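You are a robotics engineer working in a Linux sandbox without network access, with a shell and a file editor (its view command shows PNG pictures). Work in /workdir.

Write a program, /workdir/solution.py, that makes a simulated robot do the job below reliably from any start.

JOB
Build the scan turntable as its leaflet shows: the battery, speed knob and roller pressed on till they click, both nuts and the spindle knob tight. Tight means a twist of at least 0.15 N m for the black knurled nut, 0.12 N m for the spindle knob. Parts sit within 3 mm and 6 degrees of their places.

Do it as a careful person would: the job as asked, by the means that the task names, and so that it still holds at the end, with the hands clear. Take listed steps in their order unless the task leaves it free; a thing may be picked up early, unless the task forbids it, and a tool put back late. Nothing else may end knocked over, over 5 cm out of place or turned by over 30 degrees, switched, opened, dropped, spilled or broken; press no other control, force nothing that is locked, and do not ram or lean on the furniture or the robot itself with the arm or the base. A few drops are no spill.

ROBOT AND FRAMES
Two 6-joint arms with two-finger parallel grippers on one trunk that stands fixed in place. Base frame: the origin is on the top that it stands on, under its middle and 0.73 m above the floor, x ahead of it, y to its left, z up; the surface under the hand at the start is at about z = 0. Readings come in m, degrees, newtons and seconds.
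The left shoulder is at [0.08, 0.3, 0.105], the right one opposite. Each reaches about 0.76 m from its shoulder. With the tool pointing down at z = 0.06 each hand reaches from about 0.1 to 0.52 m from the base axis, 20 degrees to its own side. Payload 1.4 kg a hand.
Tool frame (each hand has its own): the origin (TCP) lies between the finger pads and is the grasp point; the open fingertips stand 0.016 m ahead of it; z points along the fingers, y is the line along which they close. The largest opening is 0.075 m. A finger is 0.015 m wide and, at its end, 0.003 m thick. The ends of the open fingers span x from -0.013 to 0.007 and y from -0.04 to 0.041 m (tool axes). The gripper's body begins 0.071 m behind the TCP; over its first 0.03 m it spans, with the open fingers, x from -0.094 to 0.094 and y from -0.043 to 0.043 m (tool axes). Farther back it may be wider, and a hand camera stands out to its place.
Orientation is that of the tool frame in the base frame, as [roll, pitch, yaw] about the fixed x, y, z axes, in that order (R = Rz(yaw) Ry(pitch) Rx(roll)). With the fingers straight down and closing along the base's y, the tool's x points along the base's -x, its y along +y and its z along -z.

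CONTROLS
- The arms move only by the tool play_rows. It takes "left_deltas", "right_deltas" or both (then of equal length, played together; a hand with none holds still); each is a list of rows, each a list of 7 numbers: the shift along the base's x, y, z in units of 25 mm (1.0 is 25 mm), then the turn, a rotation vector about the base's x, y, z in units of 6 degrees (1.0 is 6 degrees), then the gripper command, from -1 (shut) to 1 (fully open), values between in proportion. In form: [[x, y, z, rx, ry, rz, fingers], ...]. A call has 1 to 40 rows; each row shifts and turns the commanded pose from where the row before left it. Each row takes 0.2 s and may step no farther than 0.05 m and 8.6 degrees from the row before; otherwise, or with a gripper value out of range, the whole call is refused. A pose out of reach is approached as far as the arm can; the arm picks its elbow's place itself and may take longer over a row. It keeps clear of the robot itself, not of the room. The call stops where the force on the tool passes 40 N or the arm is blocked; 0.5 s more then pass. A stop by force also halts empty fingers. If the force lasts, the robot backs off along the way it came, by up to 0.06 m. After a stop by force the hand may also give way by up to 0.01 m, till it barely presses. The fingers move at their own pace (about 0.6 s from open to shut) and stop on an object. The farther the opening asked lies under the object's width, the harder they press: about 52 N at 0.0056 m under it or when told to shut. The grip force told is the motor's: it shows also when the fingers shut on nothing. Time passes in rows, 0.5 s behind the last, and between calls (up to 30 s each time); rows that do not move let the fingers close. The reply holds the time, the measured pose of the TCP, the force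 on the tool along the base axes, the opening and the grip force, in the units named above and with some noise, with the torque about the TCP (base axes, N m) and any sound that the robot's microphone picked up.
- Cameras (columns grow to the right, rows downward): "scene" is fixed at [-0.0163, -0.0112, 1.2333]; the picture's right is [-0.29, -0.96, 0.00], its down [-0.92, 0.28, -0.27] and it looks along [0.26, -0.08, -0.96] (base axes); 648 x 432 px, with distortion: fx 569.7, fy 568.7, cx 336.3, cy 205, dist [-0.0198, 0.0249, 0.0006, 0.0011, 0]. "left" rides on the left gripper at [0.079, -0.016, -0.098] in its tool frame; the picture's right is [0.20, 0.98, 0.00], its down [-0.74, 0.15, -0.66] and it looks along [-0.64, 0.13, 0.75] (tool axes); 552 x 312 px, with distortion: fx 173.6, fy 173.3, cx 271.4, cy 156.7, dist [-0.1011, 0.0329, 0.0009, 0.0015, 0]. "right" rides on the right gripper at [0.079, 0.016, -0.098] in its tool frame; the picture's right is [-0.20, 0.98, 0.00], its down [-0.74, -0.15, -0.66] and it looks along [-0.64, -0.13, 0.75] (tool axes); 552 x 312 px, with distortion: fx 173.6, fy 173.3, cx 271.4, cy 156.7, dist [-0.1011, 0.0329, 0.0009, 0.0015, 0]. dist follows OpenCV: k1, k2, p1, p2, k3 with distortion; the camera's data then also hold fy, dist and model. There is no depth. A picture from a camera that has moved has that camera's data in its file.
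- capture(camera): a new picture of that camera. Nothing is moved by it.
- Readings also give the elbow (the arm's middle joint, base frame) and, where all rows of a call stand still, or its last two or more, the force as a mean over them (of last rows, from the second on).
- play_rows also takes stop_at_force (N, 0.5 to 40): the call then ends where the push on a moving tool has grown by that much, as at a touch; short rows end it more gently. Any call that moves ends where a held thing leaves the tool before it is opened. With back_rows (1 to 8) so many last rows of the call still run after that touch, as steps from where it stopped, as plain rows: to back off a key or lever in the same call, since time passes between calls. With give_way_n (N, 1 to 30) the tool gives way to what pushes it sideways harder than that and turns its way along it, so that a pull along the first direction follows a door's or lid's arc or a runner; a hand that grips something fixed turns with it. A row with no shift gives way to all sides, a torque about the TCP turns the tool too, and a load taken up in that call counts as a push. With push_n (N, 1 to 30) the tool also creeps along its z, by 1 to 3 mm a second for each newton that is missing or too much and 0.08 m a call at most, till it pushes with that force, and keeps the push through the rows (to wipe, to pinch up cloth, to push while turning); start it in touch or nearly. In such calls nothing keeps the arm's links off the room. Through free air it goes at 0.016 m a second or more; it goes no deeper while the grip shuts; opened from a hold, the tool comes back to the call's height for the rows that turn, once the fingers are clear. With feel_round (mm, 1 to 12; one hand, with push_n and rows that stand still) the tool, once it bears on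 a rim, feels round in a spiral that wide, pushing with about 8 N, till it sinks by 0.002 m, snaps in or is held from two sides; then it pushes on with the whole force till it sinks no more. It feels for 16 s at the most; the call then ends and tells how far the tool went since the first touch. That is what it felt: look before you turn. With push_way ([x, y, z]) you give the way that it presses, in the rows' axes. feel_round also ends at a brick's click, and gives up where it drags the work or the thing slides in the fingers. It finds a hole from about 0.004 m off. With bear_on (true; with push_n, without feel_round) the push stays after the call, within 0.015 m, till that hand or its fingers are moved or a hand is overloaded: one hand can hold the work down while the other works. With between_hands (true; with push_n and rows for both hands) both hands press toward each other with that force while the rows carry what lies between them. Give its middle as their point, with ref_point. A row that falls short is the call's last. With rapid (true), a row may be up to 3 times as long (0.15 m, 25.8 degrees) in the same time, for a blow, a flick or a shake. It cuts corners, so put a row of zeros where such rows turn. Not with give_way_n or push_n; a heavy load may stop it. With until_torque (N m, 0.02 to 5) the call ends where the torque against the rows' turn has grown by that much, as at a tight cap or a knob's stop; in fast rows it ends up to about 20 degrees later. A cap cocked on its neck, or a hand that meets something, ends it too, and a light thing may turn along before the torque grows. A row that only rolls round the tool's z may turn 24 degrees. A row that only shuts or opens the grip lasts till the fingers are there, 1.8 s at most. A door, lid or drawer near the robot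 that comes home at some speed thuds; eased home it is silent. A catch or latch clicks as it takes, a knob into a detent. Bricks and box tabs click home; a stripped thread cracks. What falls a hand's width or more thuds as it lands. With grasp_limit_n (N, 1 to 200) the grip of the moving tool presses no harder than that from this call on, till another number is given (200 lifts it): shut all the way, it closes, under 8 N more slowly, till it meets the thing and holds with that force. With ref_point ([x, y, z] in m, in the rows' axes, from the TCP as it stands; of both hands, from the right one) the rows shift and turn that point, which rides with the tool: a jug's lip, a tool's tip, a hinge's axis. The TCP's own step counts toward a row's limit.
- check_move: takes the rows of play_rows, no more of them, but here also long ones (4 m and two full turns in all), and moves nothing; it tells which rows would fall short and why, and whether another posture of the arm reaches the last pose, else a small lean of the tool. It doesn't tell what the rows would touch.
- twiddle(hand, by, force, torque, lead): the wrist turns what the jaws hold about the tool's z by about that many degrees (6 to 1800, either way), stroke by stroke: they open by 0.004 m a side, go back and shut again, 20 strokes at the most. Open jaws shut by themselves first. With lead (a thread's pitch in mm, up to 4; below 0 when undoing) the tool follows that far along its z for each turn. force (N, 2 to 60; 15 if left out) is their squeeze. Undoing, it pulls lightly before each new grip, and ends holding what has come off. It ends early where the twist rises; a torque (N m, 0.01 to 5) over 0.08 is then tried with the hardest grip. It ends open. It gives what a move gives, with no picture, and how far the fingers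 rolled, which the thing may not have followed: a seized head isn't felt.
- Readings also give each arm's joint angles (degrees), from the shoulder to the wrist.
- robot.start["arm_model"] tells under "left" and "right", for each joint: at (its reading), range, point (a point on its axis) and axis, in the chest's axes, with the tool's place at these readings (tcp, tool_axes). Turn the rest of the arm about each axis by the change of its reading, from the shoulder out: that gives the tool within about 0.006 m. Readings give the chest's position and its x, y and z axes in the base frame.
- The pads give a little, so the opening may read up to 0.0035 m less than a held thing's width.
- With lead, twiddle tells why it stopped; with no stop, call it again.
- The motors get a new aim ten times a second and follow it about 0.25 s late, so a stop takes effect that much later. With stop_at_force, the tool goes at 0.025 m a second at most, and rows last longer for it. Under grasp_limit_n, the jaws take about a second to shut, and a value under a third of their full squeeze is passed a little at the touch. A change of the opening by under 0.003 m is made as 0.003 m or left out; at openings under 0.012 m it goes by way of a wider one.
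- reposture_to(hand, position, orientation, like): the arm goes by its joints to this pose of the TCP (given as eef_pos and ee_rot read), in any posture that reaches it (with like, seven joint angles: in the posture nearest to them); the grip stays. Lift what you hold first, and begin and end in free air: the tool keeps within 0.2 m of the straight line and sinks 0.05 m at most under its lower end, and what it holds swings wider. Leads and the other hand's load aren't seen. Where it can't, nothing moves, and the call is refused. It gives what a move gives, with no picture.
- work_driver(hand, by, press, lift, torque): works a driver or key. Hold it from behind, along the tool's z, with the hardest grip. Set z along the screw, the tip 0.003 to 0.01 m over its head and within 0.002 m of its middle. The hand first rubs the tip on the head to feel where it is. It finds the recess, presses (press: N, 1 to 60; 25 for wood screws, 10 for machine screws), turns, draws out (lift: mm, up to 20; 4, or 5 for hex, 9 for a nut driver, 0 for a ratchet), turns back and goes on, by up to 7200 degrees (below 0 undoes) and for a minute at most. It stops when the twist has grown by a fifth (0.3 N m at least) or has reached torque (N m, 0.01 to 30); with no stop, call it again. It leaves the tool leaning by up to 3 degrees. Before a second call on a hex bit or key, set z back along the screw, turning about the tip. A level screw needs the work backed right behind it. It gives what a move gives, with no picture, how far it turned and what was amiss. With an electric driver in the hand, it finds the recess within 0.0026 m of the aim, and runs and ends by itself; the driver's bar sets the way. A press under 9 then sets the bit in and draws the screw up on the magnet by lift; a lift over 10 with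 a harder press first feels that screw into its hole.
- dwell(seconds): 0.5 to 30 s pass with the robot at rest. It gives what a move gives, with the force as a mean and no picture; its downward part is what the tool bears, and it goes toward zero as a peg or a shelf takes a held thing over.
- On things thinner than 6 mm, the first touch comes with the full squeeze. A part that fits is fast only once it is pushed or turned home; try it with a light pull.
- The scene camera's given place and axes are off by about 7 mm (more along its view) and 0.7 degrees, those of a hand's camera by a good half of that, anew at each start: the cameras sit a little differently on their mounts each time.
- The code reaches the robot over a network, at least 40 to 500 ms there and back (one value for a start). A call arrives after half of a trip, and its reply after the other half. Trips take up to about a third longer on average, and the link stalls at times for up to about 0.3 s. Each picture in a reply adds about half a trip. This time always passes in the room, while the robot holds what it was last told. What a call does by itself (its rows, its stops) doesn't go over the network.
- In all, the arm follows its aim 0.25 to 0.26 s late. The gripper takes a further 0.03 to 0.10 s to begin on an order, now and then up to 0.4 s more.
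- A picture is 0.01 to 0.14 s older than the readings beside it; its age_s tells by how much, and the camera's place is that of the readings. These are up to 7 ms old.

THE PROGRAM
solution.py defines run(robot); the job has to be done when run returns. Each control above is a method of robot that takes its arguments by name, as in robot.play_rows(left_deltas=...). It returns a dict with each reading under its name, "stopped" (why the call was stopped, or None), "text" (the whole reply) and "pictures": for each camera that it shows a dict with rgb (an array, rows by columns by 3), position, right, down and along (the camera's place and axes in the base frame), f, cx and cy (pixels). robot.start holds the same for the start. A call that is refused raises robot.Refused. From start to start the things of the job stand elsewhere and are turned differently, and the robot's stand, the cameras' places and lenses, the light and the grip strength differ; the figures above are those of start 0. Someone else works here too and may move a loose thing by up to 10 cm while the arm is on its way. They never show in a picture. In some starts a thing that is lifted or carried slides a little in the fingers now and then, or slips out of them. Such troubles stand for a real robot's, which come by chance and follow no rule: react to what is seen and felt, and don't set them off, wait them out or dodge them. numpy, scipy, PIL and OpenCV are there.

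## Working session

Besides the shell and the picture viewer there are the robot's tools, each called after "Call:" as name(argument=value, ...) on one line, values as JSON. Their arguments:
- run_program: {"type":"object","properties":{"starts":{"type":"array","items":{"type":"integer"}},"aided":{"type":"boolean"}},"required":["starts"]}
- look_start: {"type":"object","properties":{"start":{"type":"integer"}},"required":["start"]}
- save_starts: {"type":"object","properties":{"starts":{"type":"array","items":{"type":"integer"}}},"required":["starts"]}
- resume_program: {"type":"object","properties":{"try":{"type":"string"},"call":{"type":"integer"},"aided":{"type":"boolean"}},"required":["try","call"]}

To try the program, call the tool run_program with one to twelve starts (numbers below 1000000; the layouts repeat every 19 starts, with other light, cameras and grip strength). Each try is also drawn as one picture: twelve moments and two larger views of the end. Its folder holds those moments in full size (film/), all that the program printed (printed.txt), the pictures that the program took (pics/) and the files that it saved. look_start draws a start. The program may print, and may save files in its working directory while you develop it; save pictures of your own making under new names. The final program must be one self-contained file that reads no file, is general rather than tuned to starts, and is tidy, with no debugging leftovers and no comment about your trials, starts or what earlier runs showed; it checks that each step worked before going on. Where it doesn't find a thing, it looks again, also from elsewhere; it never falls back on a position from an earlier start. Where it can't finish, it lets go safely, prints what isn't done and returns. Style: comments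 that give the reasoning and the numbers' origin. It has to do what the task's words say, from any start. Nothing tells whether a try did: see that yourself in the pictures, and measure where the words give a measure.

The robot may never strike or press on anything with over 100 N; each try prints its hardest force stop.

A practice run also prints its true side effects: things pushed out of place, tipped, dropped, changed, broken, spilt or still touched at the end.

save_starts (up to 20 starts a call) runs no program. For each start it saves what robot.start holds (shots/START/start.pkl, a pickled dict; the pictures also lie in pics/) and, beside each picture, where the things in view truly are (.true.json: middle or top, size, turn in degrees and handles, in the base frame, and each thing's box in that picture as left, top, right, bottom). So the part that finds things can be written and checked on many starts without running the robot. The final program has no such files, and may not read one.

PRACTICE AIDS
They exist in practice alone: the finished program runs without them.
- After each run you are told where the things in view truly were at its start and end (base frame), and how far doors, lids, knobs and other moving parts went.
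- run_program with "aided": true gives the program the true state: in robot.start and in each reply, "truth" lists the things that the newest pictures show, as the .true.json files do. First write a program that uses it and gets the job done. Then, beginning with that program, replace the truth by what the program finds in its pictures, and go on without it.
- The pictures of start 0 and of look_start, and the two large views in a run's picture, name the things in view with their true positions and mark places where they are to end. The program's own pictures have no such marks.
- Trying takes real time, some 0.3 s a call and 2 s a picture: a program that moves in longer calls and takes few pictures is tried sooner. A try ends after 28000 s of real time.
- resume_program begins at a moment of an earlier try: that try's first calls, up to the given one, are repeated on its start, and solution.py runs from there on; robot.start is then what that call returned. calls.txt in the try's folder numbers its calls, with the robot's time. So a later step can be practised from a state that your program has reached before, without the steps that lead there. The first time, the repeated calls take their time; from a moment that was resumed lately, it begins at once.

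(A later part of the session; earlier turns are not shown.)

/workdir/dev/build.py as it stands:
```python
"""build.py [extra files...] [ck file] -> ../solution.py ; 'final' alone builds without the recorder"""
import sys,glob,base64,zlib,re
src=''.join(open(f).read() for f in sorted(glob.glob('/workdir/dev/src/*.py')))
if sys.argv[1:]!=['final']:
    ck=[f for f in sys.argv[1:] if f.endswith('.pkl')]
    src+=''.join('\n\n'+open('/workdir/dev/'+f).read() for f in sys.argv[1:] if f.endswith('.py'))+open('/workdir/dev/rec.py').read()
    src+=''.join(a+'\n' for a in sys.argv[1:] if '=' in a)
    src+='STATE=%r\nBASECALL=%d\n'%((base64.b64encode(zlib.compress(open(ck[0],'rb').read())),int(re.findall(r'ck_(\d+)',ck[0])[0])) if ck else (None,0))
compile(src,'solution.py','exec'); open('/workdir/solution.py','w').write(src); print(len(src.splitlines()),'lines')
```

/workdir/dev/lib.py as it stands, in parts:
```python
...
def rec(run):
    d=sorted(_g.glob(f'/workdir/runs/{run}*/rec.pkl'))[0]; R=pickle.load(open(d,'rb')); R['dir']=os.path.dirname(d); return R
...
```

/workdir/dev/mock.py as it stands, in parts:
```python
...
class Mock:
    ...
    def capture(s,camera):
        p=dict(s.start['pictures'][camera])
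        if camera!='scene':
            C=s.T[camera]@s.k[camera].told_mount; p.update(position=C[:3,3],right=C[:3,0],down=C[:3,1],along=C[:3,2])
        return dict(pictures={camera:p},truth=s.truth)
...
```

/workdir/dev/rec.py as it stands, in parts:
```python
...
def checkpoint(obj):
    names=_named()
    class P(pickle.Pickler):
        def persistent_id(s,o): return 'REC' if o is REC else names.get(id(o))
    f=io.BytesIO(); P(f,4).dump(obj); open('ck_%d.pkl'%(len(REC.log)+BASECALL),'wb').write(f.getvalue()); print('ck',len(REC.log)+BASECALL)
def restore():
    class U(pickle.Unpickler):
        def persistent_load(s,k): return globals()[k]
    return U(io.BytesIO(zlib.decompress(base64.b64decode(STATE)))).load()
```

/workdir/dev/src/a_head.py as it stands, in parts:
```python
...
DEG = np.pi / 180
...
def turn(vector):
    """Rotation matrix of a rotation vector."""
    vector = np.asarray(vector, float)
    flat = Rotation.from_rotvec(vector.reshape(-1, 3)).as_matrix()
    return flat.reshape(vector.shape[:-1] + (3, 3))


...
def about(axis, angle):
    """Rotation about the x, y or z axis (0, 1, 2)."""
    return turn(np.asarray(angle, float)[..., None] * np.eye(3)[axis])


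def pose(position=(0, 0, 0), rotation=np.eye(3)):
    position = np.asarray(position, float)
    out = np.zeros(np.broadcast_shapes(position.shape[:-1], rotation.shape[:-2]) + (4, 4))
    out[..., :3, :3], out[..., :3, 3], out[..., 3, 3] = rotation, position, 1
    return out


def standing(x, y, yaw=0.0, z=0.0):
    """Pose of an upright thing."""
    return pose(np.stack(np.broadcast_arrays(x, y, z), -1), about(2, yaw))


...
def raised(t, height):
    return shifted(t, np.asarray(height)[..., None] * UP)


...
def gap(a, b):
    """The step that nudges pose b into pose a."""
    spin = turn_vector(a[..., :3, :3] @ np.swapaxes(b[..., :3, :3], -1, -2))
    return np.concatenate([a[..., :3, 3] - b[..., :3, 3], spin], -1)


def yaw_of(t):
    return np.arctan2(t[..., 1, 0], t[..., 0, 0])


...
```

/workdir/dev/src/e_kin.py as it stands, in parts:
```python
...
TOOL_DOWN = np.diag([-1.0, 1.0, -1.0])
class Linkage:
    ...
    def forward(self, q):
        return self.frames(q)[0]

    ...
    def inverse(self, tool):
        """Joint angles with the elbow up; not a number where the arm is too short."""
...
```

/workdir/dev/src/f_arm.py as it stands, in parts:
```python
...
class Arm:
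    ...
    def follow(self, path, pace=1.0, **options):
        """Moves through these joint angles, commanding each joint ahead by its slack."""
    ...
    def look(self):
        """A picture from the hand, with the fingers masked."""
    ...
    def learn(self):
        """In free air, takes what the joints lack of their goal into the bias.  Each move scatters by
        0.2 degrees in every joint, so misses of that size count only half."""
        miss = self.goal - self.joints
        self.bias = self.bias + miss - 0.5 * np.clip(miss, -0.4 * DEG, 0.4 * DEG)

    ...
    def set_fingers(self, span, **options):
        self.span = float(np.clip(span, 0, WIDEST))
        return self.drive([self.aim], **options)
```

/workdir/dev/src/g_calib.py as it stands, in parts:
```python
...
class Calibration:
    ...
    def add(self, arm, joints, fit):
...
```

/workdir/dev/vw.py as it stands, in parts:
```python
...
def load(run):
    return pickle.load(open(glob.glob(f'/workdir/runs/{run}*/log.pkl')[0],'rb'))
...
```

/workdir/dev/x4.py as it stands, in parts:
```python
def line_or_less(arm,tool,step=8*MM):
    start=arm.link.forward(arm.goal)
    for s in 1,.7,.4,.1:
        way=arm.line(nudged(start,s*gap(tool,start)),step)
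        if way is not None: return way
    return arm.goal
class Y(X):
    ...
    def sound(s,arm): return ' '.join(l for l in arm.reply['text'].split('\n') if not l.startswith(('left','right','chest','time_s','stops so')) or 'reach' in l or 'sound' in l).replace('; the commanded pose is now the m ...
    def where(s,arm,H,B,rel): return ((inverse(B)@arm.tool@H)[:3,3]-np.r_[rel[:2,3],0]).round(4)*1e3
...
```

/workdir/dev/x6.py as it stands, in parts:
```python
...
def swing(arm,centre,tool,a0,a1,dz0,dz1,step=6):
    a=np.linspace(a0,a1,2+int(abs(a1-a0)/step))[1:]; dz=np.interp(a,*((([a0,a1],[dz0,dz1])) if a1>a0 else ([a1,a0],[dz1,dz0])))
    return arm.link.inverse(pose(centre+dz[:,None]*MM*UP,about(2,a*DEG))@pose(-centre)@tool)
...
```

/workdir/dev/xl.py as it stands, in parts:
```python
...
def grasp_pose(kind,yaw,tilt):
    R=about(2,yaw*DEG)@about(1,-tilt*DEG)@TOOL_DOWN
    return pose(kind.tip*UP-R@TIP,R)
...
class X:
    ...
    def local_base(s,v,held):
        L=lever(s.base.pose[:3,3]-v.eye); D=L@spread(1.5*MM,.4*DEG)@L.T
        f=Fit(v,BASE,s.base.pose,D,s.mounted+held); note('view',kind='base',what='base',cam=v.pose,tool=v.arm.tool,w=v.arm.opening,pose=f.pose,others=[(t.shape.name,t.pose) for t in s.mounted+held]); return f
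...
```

```bash
cd /workdir/dev; cat xl.py x4.py x5.py x6.py
```

```text
TIP=np.array([1.7,0,16])*MM
TNAME={'speed controller':CONTROLLER,'battery pack':BATTERY,'can motor':MOTOR,'speed knob':SPEED_KNOB,'drive roller':ROLLER,'idler wheel':IDLER,'drum wheel':DRUM,'ball post':POST,'motor bridge':BRIDGE,'black knurled nut':NUT,'scan platter':PLATTER,'spindle knob':SPINDLE_KNOB,'marker peg':PEG}
# kind, xy, seat z, entry z, how
STEPS=[(CONTROLLER,PINS,14,22,'drop'),(BATTERY,FRAME,14,19,'click'),(MOTOR,MOTOR_RING,14,25,'drop'),(SPEED_KNOB,PINS,35,45,'click'),(ROLLER,MOTOR_RING,44,53,'click'),(IDLER,AXLE,44,61,'drop'),(DRUM,SPINDLE,44,97,'drop')]+[(POST,at,14,25,'drop') for at in POST_RINGS]+[(BRIDGE,MOTOR_RING,59,77,'drop')]+[(NUT,at,69,77,'screw') for at in STUDS]+[(PLATTER,SPINDLE,66,97,'drop'),(SPINDLE_KNOB,SPINDLE,88,97,'screw')]+[(PEG,at,72,81,'drop') for at in thirds(48,52)]
def grasp_pose(kind,yaw,tilt):
    R=about(2,yaw*DEG)@about(1,-tilt*DEG)@TOOL_DOWN
    return pose(kind.tip*UP-R@TIP,R)
YAWS=np.arange(0,360,15); TILTS=np.array([-10,0,6,12,18,24,30,36])
class X:
    def __init__(s,robot,sides=('left','right')):
        s.robot=robot; s.arms,s.cal,truth=aided_start(robot,sides); s.sides=sides; s.mounted=[]; s.loose=[]; s.base=Thing(BASE,s.cal.base()); s.extra=[]
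        s.merge(robot.start['truth']); s.merge(truth)
    def merge(s,truth):
        for t in truth or []:
            k=TNAME.get(t['name'])
            if k and t['foot_top_z'][0]<0.004 and not any(length(o.pose[:2,3]-t['centre'][:2])<0.015 for o in s.loose): s.loose.append(Thing(k,standing(*t['centre'][:2],np.radians(t['yaw']))))
    def terrain(s): return Terrain(fixed_pieces(s.base.pose[1,3])+s.extra+[p for t in [s.base]+s.mounted+s.loose for p in t.pieces])
    def costs(s,arm,terrain,kind,place,rise,spare):
        out=np.full((len(TILTS),len(YAWS)),np.inf)
        G=grasp_pose(kind,*np.meshgrid(YAWS,TILTS)); T=place@G; q=arm.link.inverse(T); q2=arm.link.inverse(raised(T,rise))
        room=np.minimum(arm.link.room(q),arm.link.room(q2)); ok=(room>3*DEG)&(q[...,2]>25*DEG)&(q2[...,2]>20*DEG)
        if ok.any():
            c=arm.clearances(terrain,q[ok],min(WIDEST,max(kind.grips.values())+spare)); tips=c[:,:40].min(1); rest=c[:,40:].min(1)
            out[ok]=np.where((tips>0.0005)&(rest>0.003),np.exp(-tips/0.003)+3*np.exp(-rest/0.006)+2*np.exp(-room[ok]/(8*DEG))+((np.meshgrid(YAWS,TILTS)[1][ok]-12)/20)**2,np.inf)
        return out
    def plan(s,kind,seat,rise,tilts=None):
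        terrain=s.terrain(); best=(np.inf,)
        for arm in [s.arms[d] for d in s.sides]:
            D=s.costs(arm,terrain,kind,seat,rise,0.008)
            if tilts is not None: D[~np.isin(TILTS,tilts)]=np.inf
            for part in s.loose:
                if part.shape is not kind: continue
                P=s.costs(arm,terrain,kind,part.pose,kind.height-kind.tip+0.012,0.016)
                for g in kind.grips:
                    for k in range(0,360,kind.period):
                        c=P[:,g//15]+D[:,(g+k)%360//15]
                        if c.min()<best[0]: best=(c.min(),arm,part,g,k,TILTS[c.argmin()])
        return best
    def goto(s,arm,tool,load=None):
        for a in s.arms.values():
            if a is not arm and length(a.goal-parked(a))>0.1: go(a,s.terrain(),parked(a))
        go(arm,s.terrain(),arm.link.inverse(tool),load,0.015)
    def near(s,part): return [t for t in [s.base]+s.mounted+s.loose if t is not part and length(t.pose[:3,3]-part.pose[:3,3])<t.shape.radius+0.12]
    def pick(s,arm,part,g,tilt):
        kind=part.shape; G=grasp_pose(kind,g,tilt); rise=kind.height-kind.tip+0.012; arm.span=min(WIDEST,kind.grips[g]+0.018)
        s.goto(arm,raised(part.pose@G,rise)); p0=part.pose
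        yawd=0 if kind.period==15 else 2*DEG
        v=arm.look(); f=search_fit(v,kind,part.pose,spread([4*MM,4*MM,0.8*MM],[.3*DEG,.3*DEG,yawd+1e-5]),s.near(part)); part.pose=standing(*f.pose[:2,3],yaw_of(f.pose))
        say(' hover fit %.2f'%f.match,gap(f.pose,p0)[:3]*1e3); note('view',kind=kind.name,what='hover',cam=v.pose,tool=arm.tool,w=arm.opening,pose=f.pose,truth=p0)
        arm.follow(arm.line(raised(part.pose@G,0.003),8*MM),0.3); n=len(REC.log); ok=arm.settle(part.pose@G,TIP,0.7*MM); n=len(REC.log)-n
        v=arm.look(); f=Fit(v,kind,part.pose,spread([2*MM,2*MM,0.6*MM],[.3*DEG,.3*DEG,yawd/2+1e-5]),s.near(part)); say(' settle',ok,n,'low fit %.2f'%f.match,gap(f.pose,part.pose)[:3]*1e3)
        note('view',kind=kind.name,what='low',cam=v.pose,tool=arm.tool,w=arm.opening,pose=f.pose,truth=p0)
        part.pose=f.pose; arm.set_fingers(0); H=inverse(arm.tool)@part.pose; s.loose.remove(part)
        say(' grip',arm.opening,arm.squeeze,'H',(inverse(H)@pose(TIP))[:3,3]*1e3)
        arm.follow(arm.line(raised(arm.link.forward(arm.goal),0.015),8*MM),0.3)
        H[1,3]=0
        return H
    def inhand(s,arm,v,kind,H,sd=1.0):
        P=arm.tool@H; ax=np.kron(np.eye(2),arm.tool[:3,:3]); D=ax@spread(np.array([1.2,.6,.6])*MM*sd,np.array([.7,1.5,.7])*DEG*sd)@ax.T
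        f=Fit(v,kind,P,D); H2=inverse(arm.tool)@f.pose; e=gap(H2,H)
        note('view',kind=kind.name,what='held',cam=v.pose,tool=arm.tool,w=arm.opening,pose=f.pose,guess=P)
        return H2,f,e
    def local_base(s,v,held):
        L=lever(s.base.pose[:3,3]-v.eye); D=L@spread(1.5*MM,.4*DEG)@L.T
        f=Fit(v,BASE,s.base.pose,D,s.mounted+held); note('view',kind='base',what='base',cam=v.pose,tool=v.arm.tool,w=v.arm.opening,pose=f.pose,others=[(t.shape.name,t.pose) for t in s.mounted+held]); return f
    def align(s,arm,kind,H,rel,z,off=(0,0)):
        v=arm.look(); H2,f,e=s.inhand(arm,v,kind,H); fb=s.local_base(v,[Thing(kind,f.pose)])
        want=raised(shifted(fb.pose@rel,np.r_[off,0]*MM),z)
        if kind.period==15: want=pose(want[:3,3],about(2,yaw_of(f.pose)))
        tool=want@inverse(H2); miss=gap(want,f.pose); n=len(REC.log); arm.follow(arm.line(tool,8*MM),0.3); ok=arm.settle(tool,H2[:3,3])
        say(' held %.2f'%f.match,e[:3]*1e3,np.degrees(e[3:]),'base %.2f %d'%(fb.match,fb.count),gap(fb.pose@rel,s.base.pose@rel)[:3]*1e3,'miss',miss[:3]*1e3,'settle',ok,len(REC.log)-n)
        return H2,tool,fb.pose
    def sound(s,arm): return ' '.join(l for l in arm.reply['text'].split('\n') if not l.startswith(('left','right','chest','time_s')) or 'reach' in l)
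    def descend(s,arm,H,tool,B,rel,depths,show=True):
        out=[]
        for d in depths:
            ok=arm.follow(arm.line(raised(tool,-d*MM)),0.2); p=(inverse(B)@arm.tool@H)[:3,3]-np.r_[rel[:2,3],0]
            out.append('%.0f:(%.1f %.1f %.1f) %.0f%s'%(d,*(p*1e3),arm.force[2],s.sound(arm)))
            if not ok: break
        if show: say(' | '.join(out))
        return p[2]
    def tell(s,kind):
        s.robot.capture(camera='scene'); b=[t for t in s.robot.truth if t['name']=='turntable base']
        for t in s.robot.truth:
            if TNAME.get(t['name']) is kind and t['foot_top_z'][0]>0.004: say(' TRUE',t['name'],(inverse(standing(*b[0]['centre'][:2],np.radians(b[0]['yaw'])))@np.r_[t['centre'],1])[:2]*1e3,t['foot_top_z'],t['yaw']-b[0]['yaw'],t['tilt'],'base',b[0]['centre'],b[0]['yaw'])
    def bring(s,i,tilts=None):
        kind,xy,z0,z1,how=STEPS[i]; rel=standing(xy[0]*MM,xy[1]*MM,0,z0*MM); rise=(z1-z0+8)*MM
        best=s.plan(kind,s.base.pose@rel,rise,tilts)
        if best[0]==np.inf: say('no plan',kind.name); return None
        c,arm,part,g,k,tilt=best; say(kind.name,arm.side,'cost %.1f'%c,g,k,tilt); rel=rel@standing(0,0,k*DEG)
        H=s.pick(arm,part,g,tilt); s.goto(arm,raised(s.base.pose@rel,rise)@inverse(H),carry(H,kind.hull))
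        H2,tool,B=s.align(arm,kind,H,rel,(z1-z0+4)*MM)
        return arm,kind,H,rel
    def release(s,arm,kind,H,rel):
        here=arm.tool; arm.follow(arm.joints); arm.set_fingers(arm.opening+0.012); s.mounted.append(Thing(kind,s.base.pose@rel))
        way=arm.line(raised(here,0.01),8*MM)
        if way is not None: arm.follow(way,0.3)
        v=arm.look(); note('view',kind=kind.name,what='mounted',cam=v.pose,tool=arm.tool,w=arm.opening,pose=s.base.pose@rel)
        go(arm,s.terrain(),parked(arm)); s.tell(kind)
    def step(s,i):
        r=s.bring(i)
        if r is None: return
        arm,kind,H,rel=r; _,xy,z0,z1,how=STEPS[i]; checkpoint((s,r))
        H2,tool,B=s.align(arm,kind,H,rel,(z1-z0+3)*MM); full=z1-z0+3
        depths=[2,4,6,8]+list(np.arange(11,full+3,4 if full<30 else 7))+[full+4]+([full+d for d in(8,12,16,20,25,30)] if how=='click' else [full+7])
        z=s.descend(arm,H2,tool,B,rel,depths); arm.look()
        s.release(arm,kind,H2,rel); checkpoint(s)
def line_or_less(arm,tool,step=8*MM):
    start=arm.link.forward(arm.goal)
    for s in 1,.7,.4,.1:
        way=arm.line(nudged(start,s*gap(tool,start)),step)
        if way is not None: return way
    return arm.goal
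class Y(X):
    def pick(s,arm,part,g,tilt):
        kind=part.shape; G=grasp_pose(kind,g,tilt); rise=kind.height-kind.tip+0.012; arm.span=min(WIDEST,kind.grips[g]+0.018)
        s.goto(arm,raised(part.pose@G,rise)); p0=part.pose; arm.learn()
        yawd=0 if kind.period==15 else 2*DEG
        v=arm.look(); f=search_fit(v,kind,part.pose,spread([4*MM,4*MM,0.8*MM],[.3*DEG,.3*DEG,yawd+1e-5]),s.near(part)); part.pose=standing(*f.pose[:2,3],yaw_of(f.pose)); m1=f.match
        note('view',kind=kind.name,what='hover',cam=v.pose,tool=arm.tool,w=arm.opening,pose=f.pose,truth=p0); e=gap(f.pose,p0)[:3]*1e3
        arm.follow(line_or_less(arm,raised(part.pose@G,0.001)),0.3); n=len(REC.log); ok=arm.settle(part.pose@G,TIP,1.3*MM); n=len(REC.log)-n
        v=arm.look(); f=Fit(v,kind,part.pose,spread([2*MM,2*MM,0.6*MM],[.3*DEG,.3*DEG,yawd/2+1e-5]),s.near(part))
        note('view',kind=kind.name,what='low',cam=v.pose,tool=arm.tool,w=arm.opening,pose=f.pose,truth=p0)
        part.pose=f.pose; arm.set_fingers(0); H=inverse(arm.tool)@part.pose; s.loose.remove(part)
        say(' hover %.2f'%m1,e.round(1),'settle',n,'low %.2f'%f.match,'grip %.1f'%(arm.opening*1e3),'tip',((inverse(H)@pose(TIP))[:3,3]*1e3).round(1))
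        arm.follow(line_or_less(arm,raised(arm.link.forward(arm.goal),0.015)),0.3)
        H[1,3]=0
        return H
    def align(s,arm,kind,H,rel,z,off=(0,0)):
        v=arm.look(); H2,f,e=s.inhand(arm,v,kind,H); fb=s.local_base(v,[Thing(kind,f.pose)]); arm.learn()
        want=raised(shifted(fb.pose@rel,np.r_[off,0]*MM),z)
        if kind.period==15: want=pose(want[:3,3],about(2,yaw_of(f.pose)))
        tool=want@inverse(H2); n=len(REC.log); arm.follow(line_or_less(arm,tool),0.3); ok=arm.settle(tool,H2[:3,3])
        say(' held %.2f'%f.match,(e[:3]*1e3).round(1),np.degrees(e[3:]).round(1),'base %.2f'%fb.match,(gap(fb.pose@rel,s.base.pose@rel)[:3]*1e3).round(1),'settle',ok,len(REC.log)-n)
        return H2,tool,fb.pose
    def sound(s,arm): return ' '.join(l for l in arm.reply['text'].split('\n') if not l.startswith(('left','right','chest','time_s','stops so')) or 'reach' in l or 'sound' in l).replace('; the commanded pose is now the measured one','*').replace('tool went since the first touch','')
    def where(s,arm,H,B,rel): return ((inverse(B)@arm.tool@H)[:3,3]-np.r_[rel[:2,3],0]).round(4)*1e3
    def push(s,arm,n,rows=2,**kw):
        t=REC.t; down=(arm.motors.forward(arm.joints)[:3,:3]@arm.tool[:3,:3].T@-UP); g=2*arm.span/WIDEST-1
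        arm.read(s.robot.play_rows(**{arm.side+'_deltas':[[0]*6+[g]]*rows},push_n=n,push_way=down.tolist(),**kw)); out='%.0fs F%s %s'%(REC.t-t,arm.force.round(0),s.sound(arm))
        if not arm.reply['stopped']:
            arm.read(s.robot.play_rows(**{arm.side+'_deltas':[[*(down*0.1),0,0,0,g]]*6},stop_at_force=0.5)); out+=' RESET '+s.sound(arm)
        arm.aim=arm.goal=arm.joints; arm.lag=np.zeros(6); return out
    def sink(s,arm,H,B,rel,z0,force):
        out=[]
        for _ in range(16):
            z=s.where(arm,H,B,rel)[2]; lack=(arm.tool[2,3]-arm.link.forward(arm.goal)[2,3])*1e3
            if arm.force[2]>force and lack>force/2 or lack>force*3: break
            d=np.clip(max(z-z0-lack,0)*0.7+0.6*(force-max(lack*0.6,0)),3,10)
            ok=arm.follow(line_or_less(arm,raised(arm.link.forward(arm.goal),-d*MM),4*MM),0.15); snd=s.sound(arm)
            out.append('%.1f/%.0f/%.0f%s'%(s.where(arm,H,B,rel)[2],(arm.tool[2,3]-arm.link.forward(arm.goal)[2,3])*1e3,arm.force[2],snd))
            if not ok or 'snap' in snd: break
        say(' sink',' '.join(out),s.where(arm,H,B,rel)[:2],arm.force[:2]); return s.where(arm,H,B,rel)[2]
    def relax(s,arm):
        arm.follow(arm.joints,0.5)
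    def step(s,i):
        r=s.bring(i)
        if r is None: return
        arm,kind,H,rel=r; _,xy,z0,z1,how=STEPS[i]
        if CK or how=='screw': checkpoint((s,r))
        H2,tool,B=s.align(arm,kind,H,rel,(z1-z0+3)*MM); say(' at',s.where(arm,H2,B,rel))
        z=s.sink(arm,H2,B,rel,z0,5)
        for k in range(2):
            if z>z0+(2.5 if how=='drop' else 4.5):
                t=s.push(arm,10,feel_round=4); say(' feel',s.where(arm,H2,B,rel),t); z=s.sink(arm,H2,B,rel,z0,5)
        if how=='click': s.sink(arm,H2,B,rel,z0,32)
        s.relax(arm)
        v=arm.look(); H3,f,e=s.inhand(arm,v,kind,H2,2); fb=s.local_base(v,[Thing(kind,f.pose)]); say(' seen',s.where(arm,H3,fb.pose,rel),'lean %.1f'%np.degrees(lean_of(f.pose)),'slid',(e[:3]*1e3).round(1),np.degrees(e[3:]).round(1),'F',arm.force)
        s.release(arm,kind,H2,rel)
    def release(s,arm,kind,H,rel):
        here=arm.tool; arm.set_fingers(arm.opening+0.012); s.mounted.append(Thing(kind,s.base.pose@rel)); e=gap(arm.tool,here)[:3]*1e3
        arm.follow(line_or_less(arm,raised(here,0.015)),0.3); say(' open moved',e.round(1),'lift miss',(gap(arm.tool,arm.link.forward(arm.goal))[:3]*1e3).round(1)); arm.learn()
        v=arm.look(); note('view',kind=kind.name,what='mounted',cam=v.pose,tool=arm.tool,w=arm.opening,pose=s.base.pose@rel)
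        go(arm,s.terrain(),parked(arm)); s.tell(kind)
CK=False
def run(robot):
    s=restore() if STATE else Y(robot)
    if not STATE: checkpoint(s)
    for i in TODO: s.step(i)
class Z(Y):
    def refresh(s):
        s.robot.capture(camera='scene'); T=[t for t in s.robot.truth if t['name'] in TNAME and t['foot_top_z'][0]<0.004]
        for t in T:
            k=TNAME[t['name']]; same=[o for o in s.loose if o.shape is k]
            if not any(length(o.pose[:2,3]-t['centre'][:2])<0.015 for o in same):
                gone=[o for o in same if length(o.pose[:2,3]-t['centre'][:2])<0.11 and not any(length(o.pose[:2,3]-u['centre'][:2])<0.015 for u in T)]
                if gone: s.loose.remove(gone[0]); say('moved',k.name)
                s.loose.append(Thing(k,standing(*t['centre'][:2],np.radians(t['yaw']))))
    def bring(s,i):
        kind,xy,z0,z1,how=STEPS[i]; rise=(z1-z0+8)*MM
        for attempt in range(2):
            s.refresh(); rel=standing(xy[0]*MM,xy[1]*MM,0,z0*MM); best=s.plan(kind,s.base.pose@rel,rise)
            if best[0]==np.inf: say('no plan',kind.name); return None
            c,arm,part,g,k,tilt=best; say(kind.name,arm.side,'cost %.1f'%c,g,k,tilt); rel=rel@standing(0,0,k*DEG)
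            H=s.pick(arm,part,g,tilt)
            if arm.opening>0.005: break
            s.loose.append(part); go(arm,s.terrain(),parked(arm))
        else: return None
        s.goto(arm,raised(s.base.pose@rel,rise)@inverse(H),carry(H,kind.hull))
        return arm,kind,H,rel
    def lag(s,arm): return (arm.tool[2,3]-arm.link.forward(arm.goal)[2,3])*1e3
    def down(s,arm,d): return arm.follow(line_or_less(arm,raised(arm.link.forward(arm.goal),-d*MM),3*MM),0.15)
    def rub(s,arm,H,B,rel,ztop):
        centre=arm.link.forward(arm.goal); out=[]; centre=shifted(centre,B[:3,:3]@np.r_[-s.where(arm,H,B,rel)[:2],0]*MM*0.7)
        for n,r in enumerate((1.0,1.7,2.4,3.1,3.8,4.5)):
            for half in 0,1:
                a=(half+np.arange(1,7)/6)*np.pi+n; P=np.c_[np.cos(a),np.sin(a),0*a]*r*MM
                arm.follow(arm.link.inverse(shifted(centre,P@B[:3,:3].T))); w=s.where(arm,H,B,rel); out.append('%.1f,%.1f>%.1f,%.1f,%.1f/%.0f'%(*(P[-1,:2]*1e3),*w,arm.force[2]))
                if w[2]<ztop-2.5: return True,out
        return False,out
    def step(s,i,trials=4):
        r=s.bring(i)
        if r is None: return
        arm,kind,H,rel=r; _,xy,z0,z1,how=STEPS[i]; rng=np.random.default_rng(i)
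        if how=='screw': checkpoint((s,r)); return True
        for k in range(trials+3):
            off=rng.normal(0,1.3,2) if k<trials-1 else np.zeros(2)
            H2,tool,B=s.align(arm,kind,H,rel,(z1-z0+3)*MM,off); w0=s.where(arm,H2,B,rel); s.down(arm,10 if kind not in(DRUM,PLATTER) else 20); w=s.where(arm,H2,B,rel)
            inside=w[2]<(z1-3.5 if kind not in(DRUM,PLATTER) else 83) or kind is BATTERY and w[2]<18; say('  T',w0.round(1),'>',w.round(1),'F',arm.force[2],'IN' if inside else 'rim')
            if not inside:
                inside,out=s.rub(arm,H2,B,rel,w[2]); say('   rub',inside,' '.join(out))
            if inside and k>=trials-1: break
            arm.follow(line_or_less(arm,raised(arm.tool,(z1+5-s.where(arm,H2,B,rel)[2])*MM),4*MM),0.3); H=H2
        z=s.sink(arm,H2,B,rel,z0,5)
        if how=='click' and inside: s.sink(arm,H2,B,rel,z0,26)
        s.relax(arm)
        v=arm.look(); H3,f,e=s.inhand(arm,v,kind,H2,2); fb=s.local_base(v,[Thing(kind,f.pose)]); say(' seen',s.where(arm,H3,fb.pose,rel),'lean %.1f'%np.degrees(lean_of(f.pose)),'slid',(e[:3]*1e3).round(1),np.degrees(e[3:]).round(1))
        s.release(arm,kind,H2,rel); checkpoint(s)
def run(robot):
    s=restore() if STATE else Z(robot)
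    for i in TODO:
        if s.step(i,1 if i in(1,8,9) else 4): break
def peck(s,arm,H,B,rel,tool,off,depth):
    t=shifted(tool,B[:3,:3]@np.r_[off,0]*MM); side=arm.link.frames(arm.joints)[2][1]*2*MM
    P=[raised(arm.link.forward(arm.goal),depth*MM),shifted(t,side),t]+[raised(t,-d*MM) for d in np.linspace(0,depth,5)[1:]]
    arm.follow(arm.link.inverse(np.array(P)),0.3); return s.where(arm,H,B,rel)
def swing(arm,centre,tool,a0,a1,dz0,dz1,step=6):
    a=np.linspace(a0,a1,2+int(abs(a1-a0)/step))[1:]; dz=np.interp(a,*((([a0,a1],[dz0,dz1])) if a1>a0 else ([a1,a0],[dz1,dz0])))
    return arm.link.inverse(pose(centre+dz[:,None]*MM*UP,about(2,a*DEG))@pose(-centre)@tool)
def run(robot):
    s,(arm,kind,H,rel)=restore(); s.robot=arm.robot=robot; z0,z1=68,77
    H,tool,B=s.align(arm,kind,H,rel,(z1-z0+4)*MM); H,tool,B=s.align(arm,kind,H,rel,(z1-z0+4)*MM); drift=np.zeros(2); out=[]; rng=np.random.default_rng(0); D=18
    arm.follow(arm.link.inverse(raised(tool,-D*MM)),0.1); say(s.where(arm,H,B,rel),arm.force)
    for n,off in enumerate([(0,0),(0,0),(1,0),(0,1),(-1,0),(0,-1),(2,0),(0,2),(-2,0),(0,-2),(1,1),(-1,1),(-1,-1),(1,-1),(3,0),(-3,0)]):
        w=peck(s,arm,H,B,rel,tool,off-drift,D); drift+=(w[:2]-off)*(0.7 if n<2 else 0.3); out.append(w); print(w.round(1),arm.force[2],s.sound(arm)[:60],end='|')
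    best=min(out,key=lambda w:w[2]); print()
    for n in range(8):
        w=peck(s,arm,H,B,rel,tool,best[:2]-drift,D); drift+=(w[:2]-best[:2])*0.3; print(w.round(1),end=' ')
        if w[2]<best[2]+0.5: break
    arm.look(); checkpoint((s,arm,kind,H,B,rel))
    centre=(arm.tool@H)[:3,3]; tool=arm.tool; z=0; A=40
    arm.follow(arm.joints,0.3); arm.set_fingers(0.030); arm.learn(); arm.follow(swing(arm,centre,tool,0,A,0,0),0.8)
    for n in range(14):
        arm.learn(); arm.follow(swing(arm,centre,tool,A-0.01,A,z,z)); w0=s.where(arm,H,B,rel); arm.set_fingers(0); o=arm.opening
        arm.follow(swing(arm,centre,tool,A,-A,z-3,z-4),0.8); w=s.where(arm,H,B,rel); print(n,w0.round(1),'%.1f'%(o*1e3),w.round(1),'F',arm.force,'T',arm.torque[2],s.sound(arm))
        if abs(arm.torque[2])>0.25: break
        arm.set_fingers(0.030); arm.follow(swing(arm,centre,tool,-A,A,z,z),0.8)
        if n%4==3: arm.look(); print([(t['foot_top_z'],t['yaw'],t['tilt']) for t in robot.truth if 'nut' in t['name'] and t['centre'][2]>0.05])
    arm.look(); checkpoint((s,arm,kind,H,B,rel))
```

```bash
cd /workdir/dev; cat > x7.py <<'EOF'
def tr(s,arm):
    s.robot.capture(camera='scene'); T=s.robot.truth
    return [(t['name'][:6],t['foot_top_z'][0],t['yaw'],t['centre'][:2]) for t in T if ('nut' in t['name'] and t['centre'][2]>0.05) or 'base' in t['name']]
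def run(robot):
    s,arm,kind,H,B,rel=restore(); s.robot=arm.robot=robot
    arm.follow(line_or_less(arm,raised(arm.tool,0.012)),0.3); v=arm.look(); fb=s.local_base(v,[]); B=fb.pose; print('base',fb.match)
    centre=(B@standing(*rel[:2,3],0,0.070))[:3,3]; yaw=yaw_of(arm.tool@TOOL_DOWN4)/DEG-40
    tool=pose(centre)@grasp_pose(kind,yaw,12); H=inverse(tool)@pose(centre); A=60
    arm.learn(); arm.follow(line_or_less(arm,pose(centre,about(2,40*DEG))@pose(-centre)@tool),0.3); arm.follow(swing(arm,centre,tool,40,A,0,0),0.8)
    for n in range(14):
        arm.learn(); arm.follow(swing(arm,centre,tool,A-0.01,A,0,0)); w0=s.where(arm,H,B,rel); T0=arm.torque[2]; arm.set_fingers(0); o=arm.opening; out=[]
        for a in range(A,-A,-20):
            arm.follow(swing(arm,centre,tool,a,a-20,-1,-1),0.8); e=gap(arm.tool,arm.link.forward(arm.goal)); out.append('%.2f/%.1f'%(arm.torque[2],e[5]/DEG))
            if abs(arm.torque[2])>0.2: break
        w=s.where(arm,H,B,rel); print(n,w0.round(1),'%.1f'%(o*1e3),w.round(1),arm.force,T0,' '.join(out),s.sound(arm))
        if abs(arm.torque[2])>0.2: break
        arm.set_fingers(0.030); arm.follow(swing(arm,centre,tool,-A,A,0,0),0.8)
        if n%3==2: print(tr(s,arm))
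    print(tr(s,arm)); a-=20; checkpoint((s,arm,kind,H,B,rel,centre,tool,a))
    for k in range(8):
        arm.follow(swing(arm,centre,tool,a,a-4,-1,-1),0.3); a-=4; e=gap(arm.tool,arm.link.forward(arm.goal)); print(a,arm.torque,'%.1f'%(e[5]/DEG),arm.force,s.sound(arm),tr(s,arm))
TOOL_DOWN4=pose(rotation=TOOL_DOWN)
EOF
python build.py aid.py xl.py x4.py x5.py x6.py x7.py ../runs/016_start17/ck_666.pkl; tail -3 ../runs/016_start17/calls.txt
```

```text
1301 lines
664 1032.8 s play_rows
665 1036.5 s play_rows
666 1036.8 s capture
```

Call:
resume_program(try="016_start17", call=666, aided=true)

```text
start 17: the program ran to its end; ended at 1218 s after 117 calls; force stops 0; side effects: tt nut0 is still touched; picture: runs/017_start17/film.png
truly, at the start (base frame, m): turntable base middle [0.411, -0.149, 0.048], turned -90.0 degrees; speed controller middle [0.308, 0.113, 0.016], turned 73.0 degrees; can motor middle [0.489, 0.072, 0.02], turned 13.0 degrees; idler wheel middle [0.239, 0.048, 0.006], turned 179.0 degrees; drum wheel middle [0.284, -0.14, 0.011], turned -24.0 degrees; ball post middle [0.514, -0.06, 0.026], turned 32.0 degrees; ball post middle [0.228, -0.448, 0.026], turned -156.0 degrees; ball post middle [0.254, -0.265, 0.026], turned -17.0 degrees; motor bridge middle [0.404, 0.17, 0.005], turned -50.0 degrees; scan platter middle [0.445, -0.401, 0.011], turned -93.0 degrees; marker peg middle [0.256, -0.21, 0.022], turned 82.0 degrees; marker peg middle [0.178, -0.167, 0.022], turned -138.0 degrees; battery pack middle [0.537, 0.204, 0.01], turned -38.0 degrees; speed knob middle [0.139, -0.24, 0.008], turned -20.0 degrees; drive roller middle [0.196, -0.265, 0.007], turned -54.0 degrees; black knurled nut middle [0.368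, 0.015, 0.008], turned -48.0 degrees
truly, at the end (base frame, m): turntable base middle [0.407, -0.149, 0.048], turned -89.0 degrees; speed controller middle [0.371, -0.061, 0.03], turned 91.0 degrees; can motor middle [0.407, -0.12, 0.034], turned -17.0 degrees; idler wheel middle [0.407, -0.15, 0.05], turned 121.0 degrees; drum wheel middle [0.408, -0.201, 0.055], turned -45.0 degrees; ball post middle [0.366, -0.178, 0.04], turned -44.0 degrees; ball post middle [0.449, -0.176, 0.04], turned -14.0 degrees; ball post middle [0.409, -0.248, 0.04], turned -147.0 degrees; motor bridge middle [0.407, -0.12, 0.063], turned -88.0 degrees; scan platter middle [0.445, -0.401, 0.011], turned -93.0 degrees; marker peg middle [0.256, -0.21, 0.022], turned 82.0 degrees; marker peg middle [0.178, -0.167, 0.022], turned -138.0 degrees; battery pack middle [0.444, -0.06, 0.024], turned -89.0 degrees; speed knob middle [0.139, -0.24, 0.008], turned -20.0 degrees; black knurled nut middle [0.364, -0.121, 0.076], turned -148.0 degrees; black knurled nut middle [0.266, -0.491, 0.008], turned -135.0 degrees
0.5] [-0.9 -0.5  1.8] -0.03 0.10/0.9 0.07/0.3 0.07/0.4 0.06/0.5 0.07/0.6 0.07/0.3 
1 [-1.2  0.1 70.5] 20.4 [ 2.1  1.9 69.9] [-1.6 -0.2 -0.1] -0.04 0.05/0.6 0.03/0.3 0.06/0.3 0.06/0.4 0.03/0.5 0.04/0.2 
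2 [-0.2 -0.8 70. ] 20.1 [ 2.8  1.5 69.3] [-2.  -3.1 -1.1] 0.01 0.07/0.4 0.08/0.3 0.08/0.4 0.02/0.2 0.06/0.5 0.07/0.3 
[('turnta', 0.0, -89.0, [0.408, -0.149]), ('black ', 0.07, -120.0, [0.364, -0.121])]
3 [-1.2  0.2 70. ] 20.1 [ 2.8  2.3 69.7] [-2.1  0.2  0.5] -0.03 0.05/0.3 0.06/0.5 0.04/0.4 0.08/0.3 0.08/0.2 0.06/0.6 
4 [-1.  -0.2 69.9] 20.1 [ 3.   1.7 69.5] [-2.4 -1.7 -0.7] -0.01 0.06/0.4 0.08/0.3 0.06/0.0 0.06/0.1 0.05/0.5 0.03/0.1 
5 [-0.3  0.6 70.5] 20.1 [ 2.6  0.7 69.9] [-2.5 -1.   0.3] -0.05 0.03/0.7 0.04/0.4 0.05/0.5 0.04/0.6 0.03/0.5 0.02/0.6 
[('turnta', 0.0, -89.0, [0.407, -0.149]), ('black ', 0.069, -119.0, [0.364, -0.121])]
6 [ 0.2 -0.6 70.7] 20.1 [ 2.3  0.8 70.1] [-3.  -1.   0.6] 0.01 0.05/0.3 0.05/0.3 0.05/0.1 0.06/0.3 0.06/0.3 0.05/0.4 
7 [-0.3 -0.2 69.8] 20.4 [ 2.6  0.9 69.2] [0.4 0.4 0.9] -0.04 0.02/0.2 0.02/0.0 0.07/0.1 0.05/0.1 0.09/0.3 0.09/0.1 
8 [ 0.1 -0.5 69.6] 20.4 [ 2.6  0.6 69. ] [-2.3 -3.9 -0.3] 0.0 0.05/0.4 0.05/0.1 0.06/0.2 0.05/0.3 0.08/0.5 0.17/1.2 
[('turnta', 0.0, -89.0, [0.407, -0.149]), ('black ', 0.068, -118.0, [0.364, -0.121])]
9 [-0.1 -0.1 69.2] 20.4 [-0.2  1.3 70.6] [1.6 1.8 1.6] -0.03 0.37/2.4 
[('turnta', 0.0, -89.0, [0.407, -0.149]), ('black ', 0.068, -135.0, [0.364, -0.121])]
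ck 767
36 [-0.13  0.09  0.45] 2.9 [ 0.5 -0.7 -0.4]  [('turnta', 0.0, -89.0, [0.407, -0.149]), ('black ', 0.068, -138.0, [0.364, -0.121])]
32 [-0.11  0.1   0.47] 3.0 [ 1.6 -0.2  2.2]  [('turnta', 0.0, -89.0, [0.407, -0.149]), ('black ', 0.068, -142.0, [0.364, -0.121])]
28 [0.03 0.02 0.49] 3.7 [ 1. -1.  0.]  [('turnta', 0.0, -89.0, [0.407, -0.149]), ('black ', 0.068, -145.0, [0.364, -0.121])]
24 [-0.05  0.11  0.61] 3.3 [ 1.4 -2.  -0.2]  [('turnta', 0.0, -89.0, [0.407, -0.149]), ('black ', 0.068, -146.0, [0.364, -0.121])]
20 [0.   0.07 0.57] 3.3 [-0.1  0.5 -0.4]  [('turnta', 0.0, -89.0, [0.407, -0.149]), ('black ', 0.068, -147.0, [0.364, -0.121])]
16 [-0.02  0.09  0.39] 2.7 [2.  1.1 0.9]  [('turnta', 0.0, -89.0, [0.407, -0.149]), ('black ', 0.068, -148.0, [0.364, -0.121])]
12 [0.02 0.17 0.38] 2.1 [2.2 0.6 0. ]  [('turnta', 0.0, -89.0, [0.407, -0.149]), ('black ', 0.068, -148.0, [0.364, -0.121])]
8 [0.05 0.19 0.24] 1.5 [2.6 0.5 2.2]  [('turnta', 0.0, -89.0, [0.407, -0.149]), ('black ', 0.068, -148.0, [0.364, -0.121])]
wall 153 calls 117 sim 1217
```

```bash
cd /workdir/dev
cat dims.py t22.py vw.py; ls ../runs; python - <<'EOF'
from lib import *
import collections
for d in sorted(__import__('glob').glob('/workdir/runs/01[2-4]*')):
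    R=rec(os.path.basename(d)); print(os.path.basename(d),collections.Counter((n.get('kind'),n.get('what')) for n in R['notes'] if n['tag']=='view' and n['what']=='mounted'), len(os.listdir(d+'/pics')))
import json
seen={}
for s in range(19):
    for f in __import__('glob').glob(f'/workdir/shots/{s}/pics/*.true.json'):
        for t in json.load(open(f))['things']: seen.setdefault(t['name'],set()).add(tuple(t['size']))
print(seen)
EOF
```

```text
"""bundle fit of shape sizes: views with free relative pose (with prior)"""
from lib import *
def all_rows(shape,eye): return np.vstack(shape.marks+[e for s in shape.solids for e in s.edges(eye,shape.pitch)])
def bundle(items,make,sizes,free,iters=4,sig=2.0,verbose=True):
    # items: list of dict(view,pose,guess,doubt,others)
    sizes=dict(sizes); s0=dict(sizes)
    for it in range(iters):
        sh=make(sizes); shs=[make({**sizes,k:sizes[k]+1e-3}) for k in free]
        H=np.eye(len(free))/sig**2; g=np.array([(s0[k]-sizes[k])/sig**2 for k in free]); ms=[]
        for I in items:
            v=I['view']; f=Fit(v,sh,I['guess'],I['doubt'],I.get('others',()),reaches=(3,2,2),start=I['pose']); I['pose']=f.pose; I['fit']=f
            if f.count<10: continue
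            pl=f.pose; eye=carry(inverse(pl),v.eye[None])[0]; rows=all_rows(sh,eye)
            D=[]
            for s in shs:
                r2=all_rows(s,eye); D.append((r2[:,:3]-rows[:,:3])/1e-3 if r2.shape==rows.shape else rows[:,:3]*0)
            D=np.array(D)@pl[:3,:3].T
            P=carry(pl,rows[:,:3]); px=v.project(P); ok=v.shows(px)&~sh.hides(rows[:,:3],eye)
            for o in I.get('others',()):
                b=inverse(o.pose); ok&=~o.shape.hides(carry(b,P),carry(b,v.eye[None])[0])
            P,px,rows,D=P[ok],px[ok],rows[ok],D[:,ok]
            al=unit(v.project(P+1e-4*rows[:,3:6]@pl[:3,:3].T)-px); n=al[:,::-1]*[-1,1]
            off,cl=v.nearest_edges(px,n,rows[:,6],2); R=v.pixel_rates(P,n)
            A=np.c_[R,np.cross(P-pl[:3,3],R)]; B=np.einsum('knj,nj->nk',D,R)
            w=cl*np.where(rows[:,6]==0,.6,1)/(0.35**2*2)/(1+(off/0.5)**2)
            pr=np.linalg.inv(I['doubt']); AA=A.T@(w[:,None]*A)+pr; AB=A.T@(w[:,None]*B); ga=A.T@(w*off)-pr@gap(pl,I['guess'])
            H+=B.T@(w[:,None]*B)-AB.T@np.linalg.solve(AA,AB); g+=B.T@(w*off)-AB.T@np.linalg.solve(AA,ga); ms.append(f.match)
        d=np.linalg.solve(H,g)
        for k,x in zip(free,d): sizes[k]+=float(np.clip(1.3*x,-1.5,1.5))
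    if verbose: print('match %.2f'%np.mean(ms),' '.join('%s=%.2f(%.2f)'%(k,sizes[k],s) for k,s in zip(free,np.sqrt(np.diag(np.linalg.inv(H))))))
    return sizes
def handview(l):
    v=View(l['pic']); tool=pose(l['p'],l['R'])
    for piece in hand_pieces(l['w']): v.blank(carry(tool,piece),3)
    return v
from t9 import *
exec(open('xl.py').read().split('# kind')[0])
def multi(views,shape,guess):
    P=guess
    for it in range(4):
        A=np.linalg.inv(spread([.01]*3,[1e-4,1e-4,.03])); g=np.zeros(6); n=0
        for v in views:
            D=spread([1.5*MM]*3,[1e-4,1e-4,.01]); f=search_fit(v,shape,P,D*2) if it==0 else Fit(v,shape,P,D)
            if f.match>0.65 and f.count>40:
                W=np.linalg.inv(np.linalg.inv(f.info+np.eye(6))+spread(.3*MM,1e-3)); A=A+W; g+=W@gap(f.pose,P); n+=1
        P=nudged(P,np.linalg.solve(A,g))
    return P,n
for run,st in ('005_start17',17),('005_start4',4):
    arms,cal=calib(run,st,None,False); L=[l for l in load(run) if l['cam']!='scene']; V=[]
    for l in L:
        v=fake_look(arms,l); Lv=lever(cal.base()[:3,3]-v.eye); f=Fit(v,BASE,cal.base(),Lv@spread(1*MM,.3*DEG)@Lv.T)
        if f.match>0.7: v.pose=cal.base()@inverse(f.pose)@v.pose; V.append(v)
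    T={(t['name'],tuple(t['centre'])):t for l in L for t in l['truth']}; b=[t for t in T.values() if t['name']=='turntable base'][0]; off=cal.base()@inverse(standing(*b['centre'][:2],np.radians(b['yaw'])))
    for t in T.values():
        if t['name'] in TNAME and length(np.array(t['centre'])-b['centre'])<0.3:
            g=off@standing(*t['centre'][:2],np.radians(t['yaw'])); P,n=multi(V,TNAME[t['name']],g)
            if n>3: print(t['name'],n,gap(P,g)[:3]*1e3)
import pickle,cv2,numpy as np,glob,json,sys
def load(run):
    return pickle.load(open(glob.glob(f'/workdir/runs/{run}*/log.pkl')[0],'rb'))
def mont(ims,cols,fn='/workdir/v/a.png',labels=None):
    h=max(i.shape[0] for i in ims); w=max(i.shape[1] for i in ims)
    rows=(len(ims)+cols-1)//cols
    W=np.zeros((rows*h,cols*w,3),np.uint8)
    for i,im in enumerate(ims):
        im=np.ascontiguousarray(im).copy()
        cv2.putText(im,str(labels[i] if labels is not None else i),(3,14),0,0.5,(255,255,0),1,cv2.LINE_AA)
        W[i//cols*h:i//cols*h+im.shape[0],i%cols*w:i%cols*w+im.shape[1]]=im
    cv2.imwrite(fn,W[:,:,::-1])
def gam(im,g=0.7): return (255*(im/255.)**g).astype(np.uint8)
def proj(c,P):
    d=np.asarray(P,float)-c['position']; z=d@c['along']; x=d@c['right']/z; y=d@c['down']/z
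    r2=x*x+y*y; k=c['dist']; g=1+k[0]*r2+k[1]*r2*r2
    return np.stack([(x*g+2*k[2]*x*y+k[3]*(r2+2*x*x))*c['f']+c['cx'],(y*g+k[2]*(r2+2*y*y)+2*k[3]*x*y)*c['fy']+c['cy']],-1)
def virt(c,T,half,n=270):
    z=np.array(T)-c['position']; D=np.linalg.norm(z); z=z/D
    x=np.cross(z,[0,0,1.]); x/=np.linalg.norm(x); y=np.cross(z,x)
    g=(np.arange(n)-(n-1)/2)/n*2*half
    P=np.array(T)+g[None,:,None]*x+g[:,None,None]*y
    uv=proj(c,P).astype('f4')
    return cv2.remap(c['rgb'],uv[...,0],uv[...,1],cv2.INTER_CUBIC)
def zoom(im,x0,y0,x1,y1,sc=4,g=0.5,step=20):
    o=cv2.resize(gam(im,g)[y0:y1,x0:x1],None,fx=sc,fy=sc,interpolation=cv2.INTER_CUBIC)
    for x in range(-(-x0//step)*step,x1,step):
        for y in range(-(-y0//step)*step,y1,step):
            cv2.circle(o,(int((x-x0+.5)*sc),int((y-y0+.5)*sc)),1,(255,0,0),-1)
        cv2.putText(o,str(x),(int((x-x0)*sc)-12,o.shape[0]-4),0,0.4,(255,255,0),1)
    for y in range(-(-y0//step)*step,y1,step): cv2.putText(o,str(y),(0,int((y-y0)*sc)+6),0,0.4,(255,255,0),1)
    return o
002_start4
003_start0
004_start4
005_start17
005_start4
006_start17
007_start17
008_start17
008_start4
009_start17
009_start4
010_start17
011_start3
012_start17
013_start3
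014_start17
014_start3
015_start17
016_start17
017_start17
012_start17 Counter({('speed controller', 'mounted'): 1, ('battery', 'mounted'): 1}) 70
013_start3 Counter({('speed controller', 'mounted'): 1, ('battery', 'mounted'): 1, ('motor', 'mounted'): 1, ('speed knob', 'mounted'): 1, ('roller', 'mounted'): 1, ('idler', 'mounted'): 1, ('drum', 'mounted'): 1}) 138
014_start17 Counter({('ball post', 'mounted'): 3, ('speed controller', 'mounted'): 1, ('battery', 'mounted'): 1, ('motor', 'mounted'): 1, ('roller', 'mounted'): 1, ('idler', 'mounted'): 1, ('drum', 'mounted'): 1, ('bridge', 'mounted'): 1}) 246
014_start3 Counter({('ball post', 'mounted'): 3, ('speed controller', 'mounted'): 1, ('battery', 'mounted'): 1, ('motor', 'mounted'): 1, ('speed knob', 'mounted'): 1, ('roller', 'mounted'): 1, ('idler', 'mounted'): 1, ('drum', 'mounted'): 1, ('bridge', 'mounted'): 1}) 248
{'turntable base': {(0.25, 0.14, 0.097)}, 'speed controller': {(0.046, 0.036, 0.031)}, 'can motor': {(0.026, 0.026, 0.039)}, 'idler wheel': {(0.044, 0.044, 0.012)}, 'drum wheel': {(0.056, 0.056, 0.022)}, 'ball post': {(0.018, 0.018, 0.052)}, 'motor bridge': {(0.026, 0.11, 0.01)}, 'scan platter': {(0.128, 0.128, 0.022)}, 'marker peg': {(0.016, 0.016, 0.044)}, 'battery pack': {(0.052, 0.03, 0.02)}, 'speed knob': {(0.02, 0.02, 0.015)}, 'drive roller': {(0.016, 0.016, 0.013)}, 'black knurled nut': {(0.022, 0.022, 0.016)}}
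```

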